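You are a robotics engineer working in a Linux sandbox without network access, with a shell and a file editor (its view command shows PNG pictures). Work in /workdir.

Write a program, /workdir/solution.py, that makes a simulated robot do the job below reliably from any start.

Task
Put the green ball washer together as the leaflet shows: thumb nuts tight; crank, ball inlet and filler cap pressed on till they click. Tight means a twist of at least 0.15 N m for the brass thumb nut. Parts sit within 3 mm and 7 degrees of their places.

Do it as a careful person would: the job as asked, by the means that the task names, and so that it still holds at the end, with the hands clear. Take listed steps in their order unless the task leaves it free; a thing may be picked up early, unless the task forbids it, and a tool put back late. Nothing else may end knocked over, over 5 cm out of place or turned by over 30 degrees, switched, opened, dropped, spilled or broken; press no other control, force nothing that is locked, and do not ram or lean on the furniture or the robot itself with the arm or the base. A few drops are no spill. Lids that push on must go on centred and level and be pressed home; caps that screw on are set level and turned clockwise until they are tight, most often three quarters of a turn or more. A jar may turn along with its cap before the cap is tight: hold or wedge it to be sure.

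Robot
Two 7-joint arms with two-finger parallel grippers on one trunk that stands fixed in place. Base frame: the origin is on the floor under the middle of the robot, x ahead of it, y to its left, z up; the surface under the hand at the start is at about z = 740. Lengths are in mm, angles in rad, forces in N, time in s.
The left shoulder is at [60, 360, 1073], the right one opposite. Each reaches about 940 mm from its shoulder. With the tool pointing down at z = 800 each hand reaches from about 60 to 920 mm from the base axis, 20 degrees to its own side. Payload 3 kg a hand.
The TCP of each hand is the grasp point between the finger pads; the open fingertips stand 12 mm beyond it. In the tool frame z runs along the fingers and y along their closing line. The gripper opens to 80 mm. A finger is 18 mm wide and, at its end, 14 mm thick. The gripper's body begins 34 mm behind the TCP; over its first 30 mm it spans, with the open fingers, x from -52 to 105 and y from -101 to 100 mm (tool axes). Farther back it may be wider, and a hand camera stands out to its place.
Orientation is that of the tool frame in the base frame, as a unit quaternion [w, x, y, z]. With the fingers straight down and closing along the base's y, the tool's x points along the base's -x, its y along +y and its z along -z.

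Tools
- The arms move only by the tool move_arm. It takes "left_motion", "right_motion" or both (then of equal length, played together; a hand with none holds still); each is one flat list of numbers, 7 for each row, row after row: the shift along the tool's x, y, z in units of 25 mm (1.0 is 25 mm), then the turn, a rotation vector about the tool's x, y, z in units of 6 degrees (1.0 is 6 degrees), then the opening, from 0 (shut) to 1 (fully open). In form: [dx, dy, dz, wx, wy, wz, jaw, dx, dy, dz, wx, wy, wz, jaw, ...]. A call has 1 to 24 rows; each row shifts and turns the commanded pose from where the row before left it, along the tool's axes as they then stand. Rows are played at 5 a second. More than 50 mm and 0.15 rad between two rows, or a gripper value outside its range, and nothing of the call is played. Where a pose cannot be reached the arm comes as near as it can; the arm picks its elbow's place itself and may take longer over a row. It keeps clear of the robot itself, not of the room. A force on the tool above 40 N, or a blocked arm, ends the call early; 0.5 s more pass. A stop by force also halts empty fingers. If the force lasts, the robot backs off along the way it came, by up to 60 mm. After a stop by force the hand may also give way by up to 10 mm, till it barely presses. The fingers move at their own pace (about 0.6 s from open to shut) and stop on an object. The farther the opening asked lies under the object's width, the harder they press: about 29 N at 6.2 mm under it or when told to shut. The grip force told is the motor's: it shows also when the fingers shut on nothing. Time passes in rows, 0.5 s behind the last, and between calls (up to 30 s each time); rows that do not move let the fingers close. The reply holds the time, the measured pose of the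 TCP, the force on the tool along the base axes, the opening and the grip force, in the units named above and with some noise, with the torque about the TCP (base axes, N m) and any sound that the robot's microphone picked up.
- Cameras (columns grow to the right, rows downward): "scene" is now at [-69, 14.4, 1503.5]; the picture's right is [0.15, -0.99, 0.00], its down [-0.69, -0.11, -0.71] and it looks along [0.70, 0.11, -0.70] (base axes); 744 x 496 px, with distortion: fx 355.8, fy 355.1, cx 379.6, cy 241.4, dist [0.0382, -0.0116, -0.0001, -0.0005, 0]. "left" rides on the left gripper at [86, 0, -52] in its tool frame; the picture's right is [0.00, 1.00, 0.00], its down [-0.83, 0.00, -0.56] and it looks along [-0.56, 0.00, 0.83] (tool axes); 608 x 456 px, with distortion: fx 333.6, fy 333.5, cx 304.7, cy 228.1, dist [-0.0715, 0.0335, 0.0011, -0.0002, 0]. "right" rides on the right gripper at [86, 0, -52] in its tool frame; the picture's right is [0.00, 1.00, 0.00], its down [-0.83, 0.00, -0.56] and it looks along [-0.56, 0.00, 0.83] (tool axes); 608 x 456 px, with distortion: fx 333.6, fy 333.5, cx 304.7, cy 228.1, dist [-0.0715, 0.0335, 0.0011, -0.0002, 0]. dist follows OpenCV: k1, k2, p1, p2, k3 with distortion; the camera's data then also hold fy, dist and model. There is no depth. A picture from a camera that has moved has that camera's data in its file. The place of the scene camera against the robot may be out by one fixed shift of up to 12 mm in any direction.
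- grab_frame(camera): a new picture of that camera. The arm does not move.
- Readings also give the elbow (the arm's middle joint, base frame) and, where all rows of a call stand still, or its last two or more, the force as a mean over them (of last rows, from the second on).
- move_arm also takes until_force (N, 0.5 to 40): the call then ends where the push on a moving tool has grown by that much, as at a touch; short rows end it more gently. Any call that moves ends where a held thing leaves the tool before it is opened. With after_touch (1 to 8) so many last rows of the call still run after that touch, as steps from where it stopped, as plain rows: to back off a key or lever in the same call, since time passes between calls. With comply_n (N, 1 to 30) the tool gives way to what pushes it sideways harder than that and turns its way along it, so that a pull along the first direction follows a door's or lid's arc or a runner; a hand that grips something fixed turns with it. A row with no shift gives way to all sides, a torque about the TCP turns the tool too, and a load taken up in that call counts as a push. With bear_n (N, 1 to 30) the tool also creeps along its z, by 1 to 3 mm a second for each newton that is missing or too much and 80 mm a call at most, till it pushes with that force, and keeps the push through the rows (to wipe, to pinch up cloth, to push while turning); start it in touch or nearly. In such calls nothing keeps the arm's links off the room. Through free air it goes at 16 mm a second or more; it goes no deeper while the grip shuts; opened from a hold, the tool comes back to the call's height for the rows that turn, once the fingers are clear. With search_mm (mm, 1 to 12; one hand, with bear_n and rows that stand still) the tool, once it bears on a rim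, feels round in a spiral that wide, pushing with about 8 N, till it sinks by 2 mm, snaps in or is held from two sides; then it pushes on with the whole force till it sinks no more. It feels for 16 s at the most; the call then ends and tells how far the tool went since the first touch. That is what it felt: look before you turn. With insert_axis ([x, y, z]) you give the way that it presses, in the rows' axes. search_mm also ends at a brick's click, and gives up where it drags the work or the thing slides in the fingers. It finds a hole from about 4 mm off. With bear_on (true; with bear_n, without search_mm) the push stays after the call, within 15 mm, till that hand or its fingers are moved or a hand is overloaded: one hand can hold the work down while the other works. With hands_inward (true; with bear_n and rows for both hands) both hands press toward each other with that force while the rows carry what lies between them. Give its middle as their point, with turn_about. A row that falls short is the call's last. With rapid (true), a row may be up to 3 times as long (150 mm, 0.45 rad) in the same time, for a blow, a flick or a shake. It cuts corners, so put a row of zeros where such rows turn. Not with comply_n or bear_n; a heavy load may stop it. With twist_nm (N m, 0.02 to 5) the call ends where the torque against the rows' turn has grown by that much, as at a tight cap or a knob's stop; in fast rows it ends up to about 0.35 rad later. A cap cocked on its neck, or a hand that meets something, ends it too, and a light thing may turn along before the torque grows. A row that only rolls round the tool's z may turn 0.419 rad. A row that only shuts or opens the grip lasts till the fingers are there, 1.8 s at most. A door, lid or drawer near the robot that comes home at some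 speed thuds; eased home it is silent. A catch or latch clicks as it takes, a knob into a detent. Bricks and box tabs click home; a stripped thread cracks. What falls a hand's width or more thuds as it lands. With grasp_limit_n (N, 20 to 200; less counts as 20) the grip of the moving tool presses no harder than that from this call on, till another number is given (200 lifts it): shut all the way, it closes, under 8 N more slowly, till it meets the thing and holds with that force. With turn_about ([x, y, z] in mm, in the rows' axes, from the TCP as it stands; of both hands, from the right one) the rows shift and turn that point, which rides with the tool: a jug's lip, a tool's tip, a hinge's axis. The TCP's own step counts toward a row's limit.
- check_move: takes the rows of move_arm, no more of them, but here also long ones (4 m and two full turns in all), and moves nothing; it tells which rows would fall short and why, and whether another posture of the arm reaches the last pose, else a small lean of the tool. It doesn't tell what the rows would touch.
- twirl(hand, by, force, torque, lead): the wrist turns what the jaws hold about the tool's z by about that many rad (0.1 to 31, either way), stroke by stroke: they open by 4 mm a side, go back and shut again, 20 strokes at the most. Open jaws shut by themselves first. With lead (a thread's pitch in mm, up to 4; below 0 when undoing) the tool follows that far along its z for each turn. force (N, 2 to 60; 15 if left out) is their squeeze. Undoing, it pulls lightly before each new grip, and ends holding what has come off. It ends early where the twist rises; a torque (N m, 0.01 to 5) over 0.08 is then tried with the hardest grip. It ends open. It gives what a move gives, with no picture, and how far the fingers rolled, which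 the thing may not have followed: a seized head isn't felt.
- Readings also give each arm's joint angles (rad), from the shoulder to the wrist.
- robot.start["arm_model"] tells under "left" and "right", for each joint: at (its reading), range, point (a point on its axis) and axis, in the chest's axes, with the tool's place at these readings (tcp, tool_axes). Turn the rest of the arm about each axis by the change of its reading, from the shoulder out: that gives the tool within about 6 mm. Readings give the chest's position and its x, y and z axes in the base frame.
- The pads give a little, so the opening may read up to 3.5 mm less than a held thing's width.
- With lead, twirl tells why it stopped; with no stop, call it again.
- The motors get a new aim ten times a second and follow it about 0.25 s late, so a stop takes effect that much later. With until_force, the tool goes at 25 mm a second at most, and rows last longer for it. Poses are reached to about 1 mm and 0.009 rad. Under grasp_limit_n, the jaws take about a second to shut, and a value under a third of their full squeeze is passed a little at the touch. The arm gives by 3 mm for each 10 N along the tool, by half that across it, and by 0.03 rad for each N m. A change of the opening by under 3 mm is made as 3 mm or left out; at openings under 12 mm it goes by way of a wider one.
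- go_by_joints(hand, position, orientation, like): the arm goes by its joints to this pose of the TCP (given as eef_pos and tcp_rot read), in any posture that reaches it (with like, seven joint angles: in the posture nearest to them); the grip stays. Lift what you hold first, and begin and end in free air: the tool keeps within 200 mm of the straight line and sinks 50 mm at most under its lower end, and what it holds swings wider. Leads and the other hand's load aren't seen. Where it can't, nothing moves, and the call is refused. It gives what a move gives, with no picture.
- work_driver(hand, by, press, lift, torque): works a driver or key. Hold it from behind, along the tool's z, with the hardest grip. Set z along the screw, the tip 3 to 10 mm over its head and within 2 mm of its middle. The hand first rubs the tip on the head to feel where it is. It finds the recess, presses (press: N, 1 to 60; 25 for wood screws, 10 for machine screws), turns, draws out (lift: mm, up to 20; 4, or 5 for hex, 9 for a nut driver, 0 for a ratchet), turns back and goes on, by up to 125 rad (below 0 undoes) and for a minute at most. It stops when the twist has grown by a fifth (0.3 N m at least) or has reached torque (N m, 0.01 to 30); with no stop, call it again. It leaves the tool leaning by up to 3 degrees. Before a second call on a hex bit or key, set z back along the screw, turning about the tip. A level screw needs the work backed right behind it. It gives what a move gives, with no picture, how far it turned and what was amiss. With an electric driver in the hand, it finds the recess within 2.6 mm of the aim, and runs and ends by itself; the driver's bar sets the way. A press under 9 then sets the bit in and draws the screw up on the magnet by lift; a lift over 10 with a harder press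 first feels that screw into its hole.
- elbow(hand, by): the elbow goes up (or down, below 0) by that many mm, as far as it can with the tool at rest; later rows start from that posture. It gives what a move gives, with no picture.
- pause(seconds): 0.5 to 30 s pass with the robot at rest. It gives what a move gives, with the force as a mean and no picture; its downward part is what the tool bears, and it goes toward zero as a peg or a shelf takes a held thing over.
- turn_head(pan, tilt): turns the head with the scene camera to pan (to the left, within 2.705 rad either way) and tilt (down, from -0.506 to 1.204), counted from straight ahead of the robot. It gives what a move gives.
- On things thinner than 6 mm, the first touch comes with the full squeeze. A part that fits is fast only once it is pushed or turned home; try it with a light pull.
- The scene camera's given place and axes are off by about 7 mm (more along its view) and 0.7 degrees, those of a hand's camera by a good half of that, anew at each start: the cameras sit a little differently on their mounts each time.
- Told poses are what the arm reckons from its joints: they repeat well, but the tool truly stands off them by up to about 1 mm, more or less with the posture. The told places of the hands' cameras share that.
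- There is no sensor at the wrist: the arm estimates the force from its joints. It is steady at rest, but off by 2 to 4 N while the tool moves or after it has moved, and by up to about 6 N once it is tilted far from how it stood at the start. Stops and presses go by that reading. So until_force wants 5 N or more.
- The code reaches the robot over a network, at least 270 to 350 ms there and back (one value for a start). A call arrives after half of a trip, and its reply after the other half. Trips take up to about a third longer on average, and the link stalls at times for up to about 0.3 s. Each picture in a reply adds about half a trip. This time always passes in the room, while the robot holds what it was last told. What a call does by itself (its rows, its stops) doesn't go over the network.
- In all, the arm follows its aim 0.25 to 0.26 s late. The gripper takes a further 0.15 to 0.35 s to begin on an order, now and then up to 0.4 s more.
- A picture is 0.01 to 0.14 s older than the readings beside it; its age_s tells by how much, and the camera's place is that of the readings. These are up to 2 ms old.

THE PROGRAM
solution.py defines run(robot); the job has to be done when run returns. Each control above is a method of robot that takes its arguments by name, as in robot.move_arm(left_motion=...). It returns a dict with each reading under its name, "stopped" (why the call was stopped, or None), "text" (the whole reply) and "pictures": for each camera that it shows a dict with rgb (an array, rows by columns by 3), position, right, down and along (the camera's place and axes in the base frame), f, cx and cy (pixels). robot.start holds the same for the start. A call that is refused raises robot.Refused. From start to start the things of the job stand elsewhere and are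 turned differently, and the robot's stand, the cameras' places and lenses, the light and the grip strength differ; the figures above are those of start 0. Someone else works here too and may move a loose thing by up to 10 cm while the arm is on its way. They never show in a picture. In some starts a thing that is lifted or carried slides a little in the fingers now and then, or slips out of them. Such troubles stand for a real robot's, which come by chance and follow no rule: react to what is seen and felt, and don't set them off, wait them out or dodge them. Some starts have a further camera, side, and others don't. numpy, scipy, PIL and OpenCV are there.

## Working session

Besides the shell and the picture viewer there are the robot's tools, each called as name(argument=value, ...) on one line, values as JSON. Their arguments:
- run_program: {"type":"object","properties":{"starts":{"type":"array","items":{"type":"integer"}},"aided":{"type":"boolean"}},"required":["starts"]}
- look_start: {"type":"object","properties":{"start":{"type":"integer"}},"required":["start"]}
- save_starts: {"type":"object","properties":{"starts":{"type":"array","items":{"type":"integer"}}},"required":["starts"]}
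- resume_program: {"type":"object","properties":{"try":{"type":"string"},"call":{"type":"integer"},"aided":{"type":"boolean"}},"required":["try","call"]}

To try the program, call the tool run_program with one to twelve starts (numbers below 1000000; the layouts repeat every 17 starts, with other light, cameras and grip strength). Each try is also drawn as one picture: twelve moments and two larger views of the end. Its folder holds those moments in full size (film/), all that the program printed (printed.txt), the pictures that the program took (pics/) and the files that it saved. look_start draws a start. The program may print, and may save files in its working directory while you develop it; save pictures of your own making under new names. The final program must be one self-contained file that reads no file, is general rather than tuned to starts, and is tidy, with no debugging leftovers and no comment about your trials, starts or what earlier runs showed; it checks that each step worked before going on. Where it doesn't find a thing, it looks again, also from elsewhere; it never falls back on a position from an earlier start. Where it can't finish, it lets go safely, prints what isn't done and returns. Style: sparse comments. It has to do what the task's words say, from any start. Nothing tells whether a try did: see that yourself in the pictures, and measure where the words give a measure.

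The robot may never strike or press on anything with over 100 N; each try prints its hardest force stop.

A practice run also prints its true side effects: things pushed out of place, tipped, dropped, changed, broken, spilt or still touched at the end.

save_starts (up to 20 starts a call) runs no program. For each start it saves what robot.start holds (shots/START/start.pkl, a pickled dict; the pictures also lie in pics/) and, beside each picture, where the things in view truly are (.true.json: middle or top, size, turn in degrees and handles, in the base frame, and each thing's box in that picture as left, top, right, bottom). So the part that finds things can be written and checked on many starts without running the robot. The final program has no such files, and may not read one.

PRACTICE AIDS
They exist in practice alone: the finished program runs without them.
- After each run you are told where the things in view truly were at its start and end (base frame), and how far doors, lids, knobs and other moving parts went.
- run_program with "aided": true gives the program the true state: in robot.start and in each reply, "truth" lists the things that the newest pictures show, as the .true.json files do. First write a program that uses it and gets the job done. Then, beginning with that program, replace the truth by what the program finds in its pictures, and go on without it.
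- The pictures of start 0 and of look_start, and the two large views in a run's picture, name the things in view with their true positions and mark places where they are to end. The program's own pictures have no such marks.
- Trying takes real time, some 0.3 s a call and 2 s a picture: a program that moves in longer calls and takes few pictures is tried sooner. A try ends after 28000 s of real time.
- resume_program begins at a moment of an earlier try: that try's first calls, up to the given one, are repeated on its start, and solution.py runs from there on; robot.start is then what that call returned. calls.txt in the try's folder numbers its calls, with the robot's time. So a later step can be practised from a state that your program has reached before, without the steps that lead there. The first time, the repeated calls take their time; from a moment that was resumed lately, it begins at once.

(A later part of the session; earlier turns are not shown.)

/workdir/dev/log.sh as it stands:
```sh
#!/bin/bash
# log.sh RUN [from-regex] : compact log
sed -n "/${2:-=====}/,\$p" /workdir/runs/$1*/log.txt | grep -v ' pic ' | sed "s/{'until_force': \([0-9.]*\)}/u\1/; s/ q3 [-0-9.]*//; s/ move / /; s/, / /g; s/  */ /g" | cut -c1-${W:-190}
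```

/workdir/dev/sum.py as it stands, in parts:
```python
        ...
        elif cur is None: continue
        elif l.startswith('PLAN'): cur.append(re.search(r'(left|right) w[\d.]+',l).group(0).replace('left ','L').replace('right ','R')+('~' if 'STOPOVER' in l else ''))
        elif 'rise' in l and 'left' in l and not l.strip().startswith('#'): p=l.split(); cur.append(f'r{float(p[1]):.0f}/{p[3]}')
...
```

```bash
cd /workdir; sed -i "s/        elif l.startswith('PLAN'): cur.append/        elif l.startswith('PLAN') and l.endswith('NONE'): cur.append('NONE')\n        elif l.startswith('SHOVE'): cur.append('SHOVE')\n        elif l.startswith('PLAN'): cur.append/" dev/sum.py; sed -i "s/w\[\\\\d.\]+',l)/w\\\\d+',l)/" dev/sum.py; python3 dev/sum.py 032 'pad|bearing|roller' 230
```

```text
== far brush pad
   113 Lw50 Lw50 r16/31.5 S[0.92 0.39 11.3 ] =1.81 [0.5 0.6 0.3 | 0 0 0.1]
   114 Lw50 r18/33.6 S[-0.21 -0.14 14.75] =1.62 [0.5 -0.6 1.6 | 0.3 0.2 0]
   116 Lw50 r18/33.7 S[04 -0.16 13.72] =1.86 [0.1 0.6 0.9 | 0.1 0.1 -0.6]
   128 Lw50 r20/19.5 =1.71 [0.4 -0.3 0.7 | 0.1 -0.5 -0.1]
   129 Lw50 r18/34.1 S[06 0.31 13.44] =1.76 [0.7 0.2 1.1 | 0 -0.2 -0.1]
   132 Lw50 r16/17.5 =1.7 [0.2 -0.1 0.4 | -0.1 -0.3 0.2]
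   134 Lw50 r16/34.3 S[0.46 0.16 13.05] =1.79 [0.2 0.4 0.9 | -0.1 0.2 -0.4]
   135 Lw50 r16/33.9 S[0.21 05 12.84] =1.71 [0.2 -0.6 0.9 | -0.3 -0.1 0.9]
   136 Lw4 r18/17.1 =1.76 [1.0 -0.2 -1.5 | -0.1 0.2 -0.3]
   137 Lw50 r16/33.7 S[-1.22 0.72 11.92] =1.78 [0.5 0.5 0.4 | -0.1 -0.3 0]
   139 Lw50 r18/32.9 S[-1.16 1.14 12.84] =1.82 [0.5 -0.4 0.6 | 0 0 0]
   141 Lw50 r18/33.8 S[08 0.84 13.34] =1.72 [0.2 -0.1 0.9 | 0.1 -0.4 -0.4]
== near brush pad
   113 Lw50 r20/63.6 S[3.15 1.37 39.64] SLID [-0.1 -0.2 -4.1 | 0 -8.7 -0.1] 1.56 first 1.52 r18/34.5 S[3.36 -0.24 13.54] =1.77 [0.3 -0.1 0.9 | -0.2 -0.2 -0.2]
   114 Lw50 SLID [-0.4 -0.6 -11.7 | -0.2 5.8 0] 1.93 first 1.6 T:the brush pad slipped out of the fin Lw57~ Lw50~ Lw50 r18/17.6 =1.85 [0.2 0.1 -2.0 | -0.1 0.7 -0.1]
   116 Lw4 r18/17.8 =1.65 [1.1 0.1 -0.9 | 0 0.4 0.5]
   128 Lw4 T:the brush pad slipped out of the fin Lw50~ T:the brush pad is hidden from the han Lw50~ Lw50 r16/16.5 =1.9 [0.1 0.1 -1.4 | -0.2 0.6 -0.3]
   129 Lw50 T:the brush pad slipped out of the fin Lw60~ Rw50 SLID [0.1 0.5 0.4 | 0.1 -4.6 0] 1.79 first 1.48 r12/19.8 S[-2.51 -1.06 5.98] =1.48 [0 -0.1 -1.8 | 0 0.1 -0.1]
   132 Lw50 r16/33.7 S[1.01 0.35 11.83] =1.7 [0.2 -0.2 1.0 | 0.1 0.1 -0.1]
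   134 Lw50 r18/17.6 =1.92 [0.2 0.3 -2.1 | -0.2 0.7 0.3]
   135 Lw50 r16/32.7 S[0.61 0.27 12.2 ] =1.82 [0.3 0.4 0.3 | 0 0.2 -0.1]
   136 Lw50 r16/16.8 =1.59 [0.2 -0.3 -2.1 | 0.2 0.7 -0.3]
   137 Lw50 SLID [0 0 -0.7 | -0.2 1.6 0] 1.39 first 1.24 SLID [1.8 0.5 0 | 0 -0.1 0.1] 1.46 first 1.24 r14/60.9 S[1.08 -1.07 32.6 ] =1.27 [0 0 1.4 | 0 0.3 0]
   139 Lw50 r20/33.5 S[0.25 0.51 16.83] =1.73 [0.3 -0.3 1.4 | 0 -0.1 -0.3]
   141 Lw4 SLID [1.1 0.1 -2.1 | 0 2.6 0] 1.8 first 1.88 r16/16.0 =1.72 [1.0 -0.1 -0.5 | 0 0.2 -0.5]
== right lower bearing
   113 Rw13 SLID [0.1 0 0.5 | 0 2.8 0] 1.72 first 1.79 r2/45.4 S[-1.09 -0.23 0.95] =1.86 [-0.2 0 0.7 | -0.2 0 0.1]
   114 Rw33~ Lw13 Lw13 r1/1.2 =1.91 [-0.1 -0.5 0.5 | 0.1 0.2 0.4]
   116 Lw13 r2/45.8 S[-1. 08 -0.12] =1.8 [-0.3 -0.3 0.1 | 0.1 0 0.1]
   128 Lw13 r2/2.3 =1.86 [-0.3 0.2 0.1 | 0 0.3 -0.6]
   129 Rw13 SLID [1.1 0 0 | 0 0 0] 1.76 first 1.69 r1/45.0 S[-1.5 03 -0. ] =1.82 [-0.1 0.3 -0.9 | -0.3 0 0.3]
   132 Rw33~ Lw13 r1/1.0 =1.95 [-0.3 -0.1 0.2 | 0 0 0.1]
   134 Rw13 r1/1.1 =1.74 [-0.2 0 -0.4 | 0.2 -0.4 -0.2]
   135 Rw13 r1/45.3 S[-0.52 0.46 0.1 ] =1.88 [-0.2 0.3 0.3 | -0.2 -0.1 -0.1]
   136 Rw13 r1/1.0 =1.86 [-0.2 -0.4 0.2 | -0.1 0.1 0.4]
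   137 Rw13 SLID [0.1 -0.1 0.5 | 0 2.5 0] 1.81 first 1.76 r1/45.0 S[-0.62 -0.27 0.87] =1.86 [-0.3 -0.1 0.6 | 0 -0.2 -0.3]
   139 Rw13 r1/1.4 =1.87 [-0.3 -0.5 -0.3 | 0 -0.1 0.3]
   141 Rw13 r1/0.6 =1.89 [-0.2 0.3 0.8 | -0.1 -0.2 0.4]
== left lower bearing
   113 Rw36~ T:there is no room to take the lower b Rw36~ Lw13 r1/1.2 =1.85 [-0.3 0.1 -0.1 | 0 -0.2 0.1]
   114 NONE Lw22~ SHOVE Lw22~ T:the lower bearing slipped out of the Lw13 r1/0.4 =1.95 [-0.2 -0.3 0.5 | 0.2 -0.1 0.1] SHOVE
   116 Rw28~ Lw13 Lw13 SLID [1.4 0 0 | 0 0 0] 1.6 first 1.79 r2/45.7 S[-1.33 01 -0.1 ] =1.78 [-0.2 0 -0.6 | 0.1 -0.2 -0.2]
   128 Lw33~ Lw13 r1/2.1 =1.88 [-0.2 -0.3 0.6 | 0 0.1 -0.2]
   129 Rw33~ Lw13 SLID [0.1 0 0.3 | 0 1.8 0] 1.85 first 1.74 r2/45.5 S[-0.59 0.5 0.53] =1.86 [-0.4 0.4 -0.2 | 0.1 -0.1 0.2]
   132 Rw13 r2/2.2 =1.88 [-0.3 0 -0.1 | 0.1 -0.2 0.1]
   134 Rw33~ Rw13 SLID [1.7 0.1 0 | 0 0 0] 1.67 first 1.73 r4/4.0 =1.7 [-0.1 0.1 0.2 | 0 -0.1 0]
   135 Lw13 r2/1.9 =1.8 [-0.2 0.3 -0.3 | 0.2 -0.3 0.1]
   136 Rw35~ T:there is no room to take the lower b Rw36~ Lw13 r1/0.8 =1.92 [-0.2 0.1 0 | -0.1 0.2 -0.2]
   137 Rw33~ Lw13 r4/3.5 =1.86 [-0.2 -0.2 0.1 | 0.2 0.1 0]
   139 Rw33~ Lw13 r2/2.4 =1.9 [-0.3 -0.1 -0.2 | 0 0.1 0.2]
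   141 Rw33~ Lw13 r1/1.1 =1.85 [-0.3 -0.3 -0.2 | 0 -0.3 -0.1]
== roller
   113 Rw44 SLID [0.8 -0.5 -6.6 | 0.1 -6.1 0.2] 1.66 first 1.38 r1/1.3 =1.56 [0.4 -0.9 -0.5 | 0.2 0 0.1]
   114 Lw44 Lw44 r1/3.6 r4/3.9 =1.04 [0 0 0.9 | -0.2 0 -0.5] =1.19 [0.4 1.1 -1.3 | -1.4 0 0] =1.56 [-0.9 0.9 -3.8 | -1.1 -0.1 2.1]
   116 Lw44 SLID [-0.4 0 -0.7 | -0.6 0.6 0.4] 1.7 first 1.53 r1/0.6 =1.6 [0.4 0.4 -1.0 | 0.3 0 0.2]
   128 NONE Rw44 SHOVE Lw44 r1/0.4 =1.62 [0.1 0.1 -0.5 | 0.2 -0.1 0] SHOVE
   129 Rw44 r1/2.9 =1.51 [-0.5 -0.2 -2.2 | 0.3 -0.1 -0.3]
   132 Rw44 r1/1.5 =1.59 [0.5 0 -1.1 | 0.3 0 0.1]
   134 Rw44 r1/1.7 =1.55 [0.2 -0.8 -0.5 | 0.2 0 0.2]
   135 Rw44 r1/1.4 =1.61 [0 0 -1.1 | 0.1 -0.1 0]
   136 Rw44 r1/1.7 =1.56 [-0.1 0.5 -0.5 | 0.2 -0.1 0.1]
   137 Rw44 r1/1.6 =1.56 [0.4 -0.8 -0.4 | 0.4 -0.1 0.1]
   139 Rw44 r1/2.2 =1.63 [-0.1 -1.3 -0.9 | 0.1 -0.1 -0.2]
   141 Rw44 r1/0.6 =1.65 [0.3 0 -0.2 | 0.3 0 0.3]
== right upper bearing
   113 Rw13 SLID [-0.1 0.1 -0.4 | 0 -0.6 0] 1.67 first 1.61 r1/0.9 =1.66 [-0.2 -0.3 0.2 | 0.4 -0.1 0]
   114 Rw13 r1/1.2 =1.67 [-0.1 0.3 1.5 | -0.2 0 -0.1]
   116 Lw13 r1/28.9 S[-1.19 0.13 -0.2 ] =1.66 [-0.1 0.2 -0.1 | -0.3 0.2 0.4]
   128 Lw13 r1/1.7 =1.75 [-0.2 -0.2 0.3 | 0.1 0 0.1]
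   129 Rw13 SLID [0 0.1 -0.8 | 0 -0.1 -0.1] 1.73 first 1.6 r1/0.7 =1.7 [-0.1 -0.3 -0.9 | 0.3 0 0.3]
   132 Rw13 SLID [-1.0 0.1 0 | 0 0 -0.1] 1.73 first 1.7 r1/1.2 =1.67 [0.2 0.4 0.1 | 0.1 -0.2 0.1]
   134 Rw13 r1/1.6 =1.67 [0 -0.1 0.3 | 0.5 -0.1 0.1]
   135 Rw13 r1/29.8 S[-1.55 -0.21 -0.3 ] =1.69 [-0.2 -0.3 -0.1 | 0.5 0.1 0.1]
   136 Rw13 r1/1.1 =1.63 [-0.1 -0.1 0.8 | 0.3 -0.2 0]
   137 Rw13 r1/0.9 =1.65 [0 -0.2 0.5 | 0.9 0 0.1]
   139 Rw13 r1/1.1 =1.78 [0 -0.3 0.6 | 0.4 0.2 0.1]
   141 Rw13 r1/0.6 =1.75 [-0.3 0 0.8 | 0.2 0 0.1]
== left upper bearing
   113 Rw13 r1/1.1 =1.62 [0.3 0.3 0.2 | -0.4 -0.2 0]
   114 Lw13 r1/25.8 S[1.87 -0.13 -5.9 ] =1.18 [-0.1 -0.2 -1.0 | -0.1 -0.1 0.9] =1.6 [0.1 -0.1 -5.8 | 0 0 0.5]
   116 Lw13 r1/29.5 S[-1.04 0.52 -0. ] =1.6 [0.2 0.1 0.2 | -0.2 0.3 0]
   128 Lw13 r1/1.6 =1.75 [0.2 -0.1 0 | -0.1 -0.2 -0.1]
   129 Rw13 r1/28.6 S[-1.28 -0.53 -0.2 ] =1.67 [0 -0.3 -1.3 | 0.4 0.1 0.2]
   132 Rw13 r1/30.2 S[-0.21 -1.05 0.4 ] =1.76 [0.2 0.3 -0.1 | -0.1 0.1 -0.1]
   134 Rw13 r1/0.6 =1.69 [0.1 0.4 0.1 | 0 -0.2 -0.3]
   135 Rw13 r1/1.6 =1.71 [0.4 -0.1 -0.1 | 0.2 0 -0.1]
   136 Rw13 r1/1.1 =1.67 [0 0.4 0.1 | -0.3 0 0]
   137 Rw13 r1/0.6 =1.61 [-0.2 0.2 0 | -0.8 0.1 0]
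   139 Lw13 r1/1.4 =1.76 [0.3 -0.2 0.3 | -0.1 0 0.2]
   141 Rw13 r1/1.6 =1.73 [-0.1 -0.4 0.7 | 0.1 0 0.3]
```

```bash
cd /workdir; W=200 dev/log.sh 032_start114 '===== left lower' | sed -n '1,/===== crank/p' | cut -c1-175
```

```text
===== left lower bearing
PLAN left lower bearing 1.5s NONE
PLAN left lower bearing 2.2s cost 49.2 left w22.02609631823384 skewed STOPOVER tool [856.6 33.1 758.8 | -2.0 -23.9 -9.5] -> [834.3 335.3 758.8 | 3.1 -23.9 14.8]
SHOVE [720.5 150.4 740.0 | 0.0 0.0 0.2] -> [675.5 150.3 740.0 | 0.0 0.0 0.2]
 #157 403s l n19 [430.2 470.0 1019.0] F[1.4 -3.3 -0.9] o19.4 g0.1 
 #158 409s r n22 [622.8 148.3 979.1] F[0.6 -0.9 -0.5] o45.5 g0.0 
 washer [-0.84 0.67 -0.13] [0.84]
 #160 413s r n14 [635.2 150.5 869.1] F[-0.4 -0.8 1.1] o22.6 g0.1 
 #161 415s r n6 [635.0 150.6 840.1] F[0.1 1.4 0.4] o22.6 g0.0 u12.0 
 #162 421s r n1 [633.9 150.6 840.1] F[-3.6 0.1 0.7] o8.4 g42.9 
 #163 423s r n9 [616.2 146.2 839.3] F[-7.1 -2.5 -0.7] o8.4 g43.5 u25 stopped in row 7 (right hand): TOUCH
 #164 425s r n1 [616.3 146.2 839.3] F[0.5 1.5 -1.0] o22.6 g0.1 
 #165 427s r n8 [618.7 146.2 879.8] F[-0.8 0.3 -0.9] o22.6 g0.1 
 #166 431s r n14 [638.4 145.3 996.0] F[0.5 -0.7 -0.9] o22.6 g0.1 
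 washer [-0.51 0.88 0.33] [0.89]
 shoved [701.4 147.6 740.0 | 0.0 0.0 0.6]
PLAN left lower bearing 2.2s cost 55.2 left w22.02609631823384 skewed STOPOVER tool [856.6 33.1 758.8 | -35.5 3.0 166.8] -> [694.3 495.3 758.8 | -3.1 23.9 14.8]
 #168 440s r n24 [430.9 -470.0 1020.3] F[0.0 1.3 0.7] o22.6 g0.0 
 #169 446s l n24 [775.2 116.7 898.8] F[3.9 -2.7 -0.4] o34.5 g0.0 
 #170 448s l n6 [856.9 33.1 869.9] F[2.5 -1.3 -0.7] o34.5 g0.1 
 #171 450s l n6 [856.8 32.9 841.3] F[4.0 -1.2 -0.3] o34.5 g0.1 u12.0 
 observe 0.1s bear0.9 
 #173 451s l n1 [857.3 32.7 840.9] F[3.5 -2.1 0.0] o34.5 g0.1 
 #174 455s l n17 [857.0 33.0 759.3] F[3.2 -1.2 -3.8] o34.5 g0.0 u10 
 #175 457s l n1 [856.8 32.7 758.9] F[3.3 -1.1 -3.2] o13.6 g43.2 
 #176 460s l n12 [857.1 32.7 866.6] F[1.7 -2.1 -1.3] o13.3 g43.1 
 #177 466s l n24 [757.4 313.5 899.7] F[-1.0 -1.8 1.5] o0.0 g29.9 heard: thud stopped in row 24 (left hand): the held thing left the tool; the commanded pose is now the measure
Trouble: the lower bearing slipped out of the fingers.
 #178 468s l n5 [757.5 313.5 929.5] F[1.6 -2.4 0.7] o0.0 g29.8 
 #179 471s l n11 [721.6 313.5 930.2] F[1.6 -2.3 -1.2] o79.5 g0.1 
 spot lower bearing [760.2 305.8 753. ] up [0 0 1] yaw 118 0.46+0.93 vis 1.00 range 259 next [ 0 0 -1] 0.46+0.81
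 spot lower bearing [589.8 448.2 746.9] up [0 1 0] yaw -146 0.37+0.76 vis 0.04 range 284 next [ 0 0 -1] 0.37+0.69
 observe 4.5s lid0.8 cap0.0 
 #181 479s l n12 [753.6 331.6 893.4] F[0.9 -1.1 2.5] o79.5 g0.1 
 observe 2.9s lid0.4 
 #183 488s l n24 [748.0 292.9 893.4] F[1.2 -3.1 -2.5] o79.5 g0.1 
 spot lower bearing [760.5 305.5 753. ] up [ 0 0 -1] yaw 90 0.43+0.81 vis 1.00 range 217 next [0 1 0] 0.45+0.41
 observe 5.7s lid0.7 
 #185 497s l n12 [586.5 400.4 947.8] F[2.0 -1.9 -0.5] o79.5 g0.0 
 spot lower bearing [759.4 306.7 753. ] up [0 0 1] yaw 118 0.50+0.87 vis 1.00 range 362 next [ 0 0 -1] 0.50+0.75
 observe 1.4s lid0.0 inle0.1 cap0.0 +lower bearing 
PLAN left lower bearing 0.9s cost 4.5 left w13.8 tool [759.4 306.7 762.0 | -0.0 -0.0 -62.1] -> [700.5 200.1 809.0 | 0.0 -0.0 0.6]
 #187 503s l n11 [759.0 306.1 840.2] F[1.1 -0.7 -0.8] o25.8 g0.1 
 spot lower bearing [760.1 306. 753. ] up [0 0 1] yaw 118 0.43+0.95 vis 1.00 range 155 next [ 0 0 -1] 0.43+0.93
 observe 5.1s bear1.0 
 #189 510s l n1 [760.1 306.1 840.5] F[1.6 -0.8 -0.4] o25.8 g0.0 
 #190 514s l n16 [760.1 306.6 762.0] F[2.7 -0.9 -0.5] o25.8 g0.0 u10 
 #191 515s l n1 [760.1 306.6 762.2] F[2.5 -0.8 -0.4] o13.3 g43.0 
 fit lower bearing [0.4 -0.2 0.0 | 0.1 0.0 0.1] share 0.77 like 0.96
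 #193 519s l n12 [759.5 305.7 866.1] F[2.6 -1.6 -0.6] o13.3 g43.1 
 fit lower bearing [-0.0 -0.0 0.0 | -0.0 -0.1 0.0] share 0.81 like 0.98
 #195 523s l n15 [699.2 201.0 885.0] F[3.0 -3.0 -0.7] o13.3 g42.9 
 #196 524s l n4 [699.6 200.5 867.6] F[2.9 -2.5 2.2] o13.3 g43.2 u12.0 
 fit lower bearing [-0.0 0.1 -0.0 | -0.0 -0.0 0.0] share 0.87 like 0.97
 washer [ 1.51 -1.11 -0.11] [0.74]
 #198 526s l n2 [701.1 199.6 860.2] F[2.8 -2.0 -0.3] o13.3 g42.7 
 #199 528s l n3 [701.3 198.9 860.0] F[3.1 -2.4 -0.3] o13.3 g42.7 
 #200 531s l n14 [701.2 198.8 809.6] F[2.2 -3.5 0.5] o13.3 g42.9 u8 
 rise 1 left 0.4
 #201 533s l n1 [701.2 198.8 809.6] F[2.3 -3.4 0.5] o19.4 g0.0 
 #202 535s l n10 [700.9 199.0 882.4] F[0.0 -2.3 -1.1] o19.4 g0.1 
 washer [ 0.04 -0.04 0.02] [0.72]
 seated 1.95 [-0.2 -0.3 0.5 | 0.2 -0.1 0.1] False
SHOVE [702.9 146.4 740.0 | 0.0 0.0 0.5] -> [720.5 150.4 740.0 | 0.0 0.0 0.2]
 #204 540s l n16 [429.0 469.7 1019.1] F[3.5 -3.8 -2.2] o19.4 g0.1 
 #205 545s r n22 [638.2 146.1 994.8] F[0.8 0.4 -0.5] o22.6 g0.1 
 washer [-0.09 0.1 -0.1 ] [0.89]
 #207 550s r n14 [615.3 146.7 869.7] F[-1.0 0.7 0.4] o22.6 g0.2 
 #208 552s r n6 [615.9 147.1 839.8] F[-0.6 3.0 1.5] o22.6 g0.1 u12.0 
 #209 557s r n1 [616.1 147.0 840.1] F[0.2 2.1 1.6] o8.4 g42.8 
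 #210 559s r n4 [624.9 151.9 839.2] F[5.1 4.6 -2.3] o8.4 g43.3 u25 stopped in row 4 (right hand): TOUCH
 #211 561s r n1 [624.9 151.9 839.2] F[-1.5 0.2 -0.5] o22.6 g0.1 
 #212 563s r n8 [623.0 151.6 879.3] F[-1.2 1.0 -1.7] o22.6 g0.1 
 #213 567s r n14 [612.4 151.4 981.4] F[-1.5 0.2 -1.4] o22.6 g0.0 
 washer [ 0.16 -0.15 -0.06] [0.84]
 shoved [710.4 151.2 740.0 | 0.0 0.0 0.1]
===== roller
PLAN roller 0.1s cost 8.9 left w44 tool [814.3 -97.6 786.9 | -8.6 -39.4 -23.7] -> [710.4 151.2 825.9 | 0.0 -0.0 0.1]
 #215 573s r n24 [431.3 -470.4 1021.0] F[1.7 -1.0 -0.7] o22.6 g0.1 
 #216 579s l n23 [814.4 -96.9 854.7] F[4.2 0.0 -0.6] o56.3 g0.1 
 #217 580s l n3 [815.7 -97.3 841.1] F[1.4 0.4 0.8] o56.3 g0.0 u12.0 
 observe 0.2s LOST roller [ 820.78 -111.87 772.75]
 #219 587s l n24 [463.0 422.8 1005.5] F[3.0 -3.5 -1.0] o56.3 g0.1 
 #220 588s l n3 [430.5 470.8 1019.7] F[1.5 -2.4 -0.5] o56.3 g0.0 
 #221 592s r n17 [757.0 -111.7 904.6] F[-0.3 0.6 -2.0] o80.0 g0.0 
 spot roller [ 821.3 -111.4 772. ] up [0 0 1] yaw -25 0.85+0.75 vis 1.00 range 243 next [0 0 1] 0.79+0.63
 observe 1.8s bear0.0 bear1.2 
 #223 598s r n12 [807.1 -150.4 872.4] F[-0.4 -0.3 0.7] o80.0 g0.1 
 spot roller [ 821.7 -111.4 772. ] up [0 0 1] yaw -24 0.85+0.80 vis 1.00 range 205 next [0 0 1] 0.78+0.65
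 observe 1.0s bear0.0 bear0.7 nut0.0 +roller 
PLAN roller 0.1s cost 9.4 left w44 tool [815.1 -97.1 786.2 | -8.5 -39.4 -23.4] -> [710.4 151.2 825.9 | 0.0 -0.0 0.1]
 #225 604s r n20 [429.7 -470.6 1019.7] F[1.8 1.6 0.4] o80.0 g0.0 
 #226 610s l n23 [814.6 -97.3 851.7] F[2.2 -2.3 -0.7] o56.3 g0.1 
 #227 611s l n3 [815.3 -97.8 840.3] F[3.1 -2.7 0.4] o56.3 g0.0 u12.0 
 observe 0.2s roll0.8 
 #229 613s l n1 [814.6 -96.8 839.6] F[3.4 -3.1 0.0] o56.3 g0.0 
 #230 616s l n11 [814.3 -96.8 785.7] F[1.6 -2.2 1.6] o56.3 g0.1 u10 
 #231 617s l n1 [814.2 -96.3 785.1] F[2.6 -3.4 0.3] o43.8 g43.0 
 fit roller [2.0 0.0 -1.7 | 0.6 0.0 -0.4] share 0.45 like 0.95
 #233 621s l n10 [814.4 -96.8 865.3] F[2.5 -2.2 -2.1] o44.1 g43.2 
 fit roller [0.3 -0.2 -0.2 | 0.1 0.0 -0.2] share 0.37 like 0.98
 #235 626s l n18 [706.8 151.1 913.2] F[1.8 -2.3 -1.3] o44.1 g43.1 
 #236 628s l n8 [707.0 151.8 874.5] F[2.7 -0.9 -2.1] o44.1 g42.9 u12.0 
 fit roller [0.3 -0.0 -0.0 | -0.0 0.0 -0.1] share 0.47 like 0.93
 washer [ 0.86 -1.39 -0.04] [0.69]
 #238 630s l n2 [707.5 150.8 867.8] F[2.0 -0.7 -2.3] o44.1 g43.3 
 #239 631s l n3 [707.6 150.9 867.8] F[1.6 -0.8 -2.1] o44.1 g42.9 
 #240 632s l n3 [707.7 149.5 867.5] F[0.4 -2.8 -1.7] o44.1 g43.2 
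 #241 634s l n3 [707.6 150.5 867.2] F[1.7 -1.8 -1.0] o44.1 g42.7 
 #242 637s l n12 [707.6 149.3 830.7] F[0.8 -1.9 5.3] o44.1 g43.3 u8 
 rise 1 left 3.6
 #243 640s l n9 [707.3 149.7 871.7] F[2.5 -3.0 -3.1] o44.1 g43.0 
 fit roller [-0.1 -0.1 -0.0 | 0.0 -0.0 0.1] share 0.46 like 0.93
 washer [0.12 0.06 0.03] [0.7]
 #245 641s l n1 [708.4 149.9 874.0] F[1.5 -2.5 -3.5] o44.1 g43.2 
 fit roller [0.2 -0.2 0.0 | 0.2 -0.0 0.1] share 0.47 like 0.93
 washer [-0.13 -0.15 -0.16] [0.82]
 #247 643s l n2 [706.9 151.7 867.9] F[1.4 -1.0 -3.0] o44.1 g43.4 
 #248 644s l n3 [708.0 151.6 868.2] F[1.6 -0.8 -2.7] o44.1 g43.2 
 #249 646s l n3 [707.9 151.7 867.9] F[1.1 -2.0 -1.9] o44.1 g42.8 
 #250 647s l n3 [706.7 152.1 868.2] F[1.3 -3.5 -2.5] o44.1 g43.2 
 #251 650s l n11 [707.0 152.0 831.0] F[1.3 -2.7 -1.4] o44.1 g42.8 u8 
 rise 4.0 left 3.9
 #252 652s l n1 [707.0 152.0 831.0] F[1.4 -2.4 -0.5] o49.9 g0.0 
 #253 654s l n9 [706.6 152.2 889.1] F[2.7 -3.4 -3.0] o49.9 g0.0 
 washer [-0.04 0.28 0.11] [0.79]
 seated 1.04 [0.0 -0.0 0.9 | -0.2 -0.0 -0.5] False
 #255 656s l n4 [706.8 143.3 923.9] F[1.6 -2.0 -0.4] o49.9 g0.1 
 washer [ 0.01 0.22 -0.05] [0.81]
 seated 1.19 [0.4 1.1 -1.3 | -1.4 0.0 0.0] False
 #257 660s l n10 [706.4 137.8 923.7] F[3.2 -2.3 -1.5] o49.9 g0.0 
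 washer [ 0.18 0.3 -0.03] [0.8]
 seated 1.56 [-0.9 0.9 -3.8 | -1.1 -0.1 2.1] False
===== right upper bearing
PLAN right upper bearing 0.3s cost 2.6 right w13.8 tool [715.3 -133.0 769.2 | 1.8 -9.9 20.8] -> [711.0 98.0 836.5 | -0.0 -10.0 -0.0]
 #259 665s l n17 [429.9 469.5 1019.8] F[2.6 -2.1 -2.0] o49.9 g0.0 
 #260 669s r n17 [715.3 -133.3 839.2] F[0.5 -0.6 1.9] o25.5 g0.1 
 spot upper bearing [ 683.6 -182.1 755.5] up [0 0 1] yaw 3 0.80+0.90 vis 1.00 range 138 
 observe 0.2s bear0.9 nut1.2 +upper bearing 
 #262 671s r n1 [715.4 -133.7 839.6] F[0.8 -0.5 1.9] o25.5 g0.1 
 #263 675s r n15 [715.6 -134.6 769.7] F[-0.9 1.1 -0.2] o25.5 g0.0 u10 
 #264 676s r n1 [715.5 -134.6 769.5] F[-0.8 1.1 0.0] o13.6 g42.9 
 fit upper bearing [0.2 -0.1 -0.0 | 0.1 0.1 0.0] share 0.78 like 0.99
 #266 680s r n11 [714.5 -134.0 866.6] F[0.1 0.4 -1.3] o13.6 g43.0 
 fit upper bearing [0.0 0.0 -0.0 | 0.1 0.2 -0.0] share 0.77 like 0.97
 #268 683s r n13 [710.9 97.6 900.5] F[-0.1 -1.0 0.0] o13.6 g43.3 
 #269 685s r n5 [711.8 98.1 879.4] F[-1.3 0.1 0.8] o13.6 g42.7 u12.0 
 fit upper bearing [-0.1 0.0 0.0 | 0.0 0.0 -0.0] share 0.82 like 0.96
 washer [-1.32 -0.35 0.21] [0.56]
 #271 687s r n2 [710.8 97.0 871.5] F[1.4 0.0 0.8] o13.6 g43.5 
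 #272 688s r n3 [709.5 97.0 872.1] F[1.1 1.2 1.0] o13.6 g43.1 
 #273 690s r n3 [710.8 97.5 871.3] F[-1.1 -0.2 -0.7] o13.6 g43.1 
 #274 691s r n3 [709.9 97.0 872.2] F[-0.8 0.7 -1.0] o13.6 g43.2 
 #275 694s r n10 [709.8 97.8 838.0] F[-1.2 -0.2 -1.4] o13.6 g42.8 u8 
 rise 1 left 1.2
 #276 695s r n1 [709.7 97.5 838.0] F[-1.5 -0.2 -1.1] o19.7 g0.0 
 #277 698s r n9 [709.6 96.9 893.3] F[-0.9 -0.4 -1.6] o19.7 g0.0 
 washer [0.05 0.14 0.01] [0.55]
 seated 1.67 [-0.1 0.3 1.5 | -0.2 -0.0 -0.1] False
===== left upper bearing
PLAN left upper bearing 0.2s cost 8.9 left w13.8 tool [683.6 -182.1 770.1 | 0.9 -30.0 3.2] -> [709.3 202.8 838.1 | -46.5 -0.1 -173.7]
 #279 704s r n24 [431.3 -471.1 1019.1] F[0.4 0.8 -0.6] o19.7 g0.0 
 #280 710s l n24 [685.4 -181.4 841.5] F[1.9 -0.2 -0.3] o26.1 g0.1 
 spot thumb nut [ 663.2 -234.4 746. ] up [0 0 1] yaw -0 0.85+0.80 vis 1.00 range 124 
 observe 0.1s nut1.2 bear0.4 +thumb nut 
 #282 711s l n1 [684.6 -181.8 842.0] F[1.8 -0.8 -0.4] o26.1 g0.0 
 #283 715s l n15 [683.8 -182.2 770.6] F[0.5 -1.8 -1.7] o26.1 g0.0 u10 
 #284 717s l n1 [683.8 -182.2 770.7] F[0.5 -1.6 -1.7] o13.6 g42.6 
 fit upper bearing [-0.4 -0.2 -0.0 | -0.1 -0.2 0.0] share 0.72 like 0.99
 #286 720s l n11 [683.4 -181.7 865.8] F[2.5 -1.8 -1.6] o13.6 g43.1 
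 fit upper bearing [0.1 0.0 -0.0 | -0.2 -0.2 -0.0] share 0.76 like 0.99
 #288 726s l n24 [585.0 117.3 899.8] F[-0.7 -1.7 -2.8] o13.6 g43.0 
 #289 731s l n19 [708.9 203.4 899.7] F[2.5 -4.8 -2.0] o13.6 g43.0 
 #290 732s l n4 [708.6 203.0 880.9] F[1.3 -2.0 -1.5] o13.6 g42.7 u12.0 
 fit upper bearing [0.3 -0.0 -0.0 | -0.0 -0.4 0.0] share 0.75 like 0.99
 washer [-0.06 0.15 0. ] [0.68]
 #292 734s l n2 [708.2 203.4 874.3] F[1.5 -3.1 -1.5] o13.6 g43.5 
 #293 736s l n10 [709.9 203.1 864.5] F[4.9 -1.8 -2.5] o13.6 g43.0 u8 stopped in row 4 (left hand): TOUCH
 rise 1 left 25.8
 #294 748s l n3 [710.4 202.8 832.8] F[1.6 -3.2 1.0] o13.6 g42.9 {'bear_n': 8 'search_mm': 3 'insert_axis': [0.4892625487218789 -0.00542900641819181 0.8721196502243728]} the le
 SEARCHED [ 1.87 -0.13 -5.9 ]
 #295 750s l n4 [710.4 203.3 839.5] F[1.2 -3.2 -2.4] o13.6 g42.9 u8 
 #296 752s l n1 [710.4 203.3 839.3] F[1.0 -3.2 -2.3] o19.7 g0.0 
 #297 754s l n9 [710.4 203.9 896.4] F[1.5 -3.6 -2.4] o19.7 g0.1 
 washer [ 1.15 0.3 -0.17] [0.73]
 seated 1.18 [-0.1 -0.2 -1.0 | -0.1 -0.1 0.9] False
 #299 760s l n24 [706.3 205.7 934.6] F[0.9 -2.4 0.4] o19.7 g0.0 
 #300 762s l n4 [706.2 206.8 939.5] F[1.5 -2.9 0.4] o19.7 g0.1 
 washer [ 0.25 -0.45 -0.02] [0.78]
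 seated 1.6 [0.1 -0.1 -5.8 | 0.0 -0.0 0.5] False
===== crank
```

```bash
cd /workdir; ls; wc -l src/*.py; cp -r src src_bak7; ls dev; ls runs | tail -20
```

```text
dev
log.txt
pics
runs
shots
solution.py
src
src_bak1
src_bak2
src_bak3
src_bak4
src_bak5
src_bak6
start0
v
   237 src/a_geom.py
   174 src/b_models.py
   216 src/c_vision.py
   189 src/d_kit.py
   201 src/e_find.py
   174 src/f_arm.py
   374 src/g_bench.py
   160 src/h_plan.py
   429 src/i_job.py
  2154 total
ba.py
base.py
build.py
dims.py
ex1.py
harness.py
inhand.py
kin.py
last.py
leaflets.pkl
lib.py
log.sh
map.py
mc.py
mont.py
motion.py
names.py
ob.py
q1.py
q2.py
q3.py
q4.py
q5.py
q6.py
q7.py
q8.py
q9.py
show.py
src_old
st.py
sub.py
sum.py
t.py
t2.py
tcal.py
tools.py
tp.py
truth.py
why.py
x1.py
x2.py
x3.py
x4.py
x5.py
x6.py
x7.py
x8.py
x9.py
031_start120
031_start121
031_start122
031_start123
031_start124
031_start125
031_start126
031_start127
032_start113
032_start114
032_start116
032_start128
032_start129
032_start132
032_start134
032_start135
032_start136
032_start137
032_start139
032_start141
```

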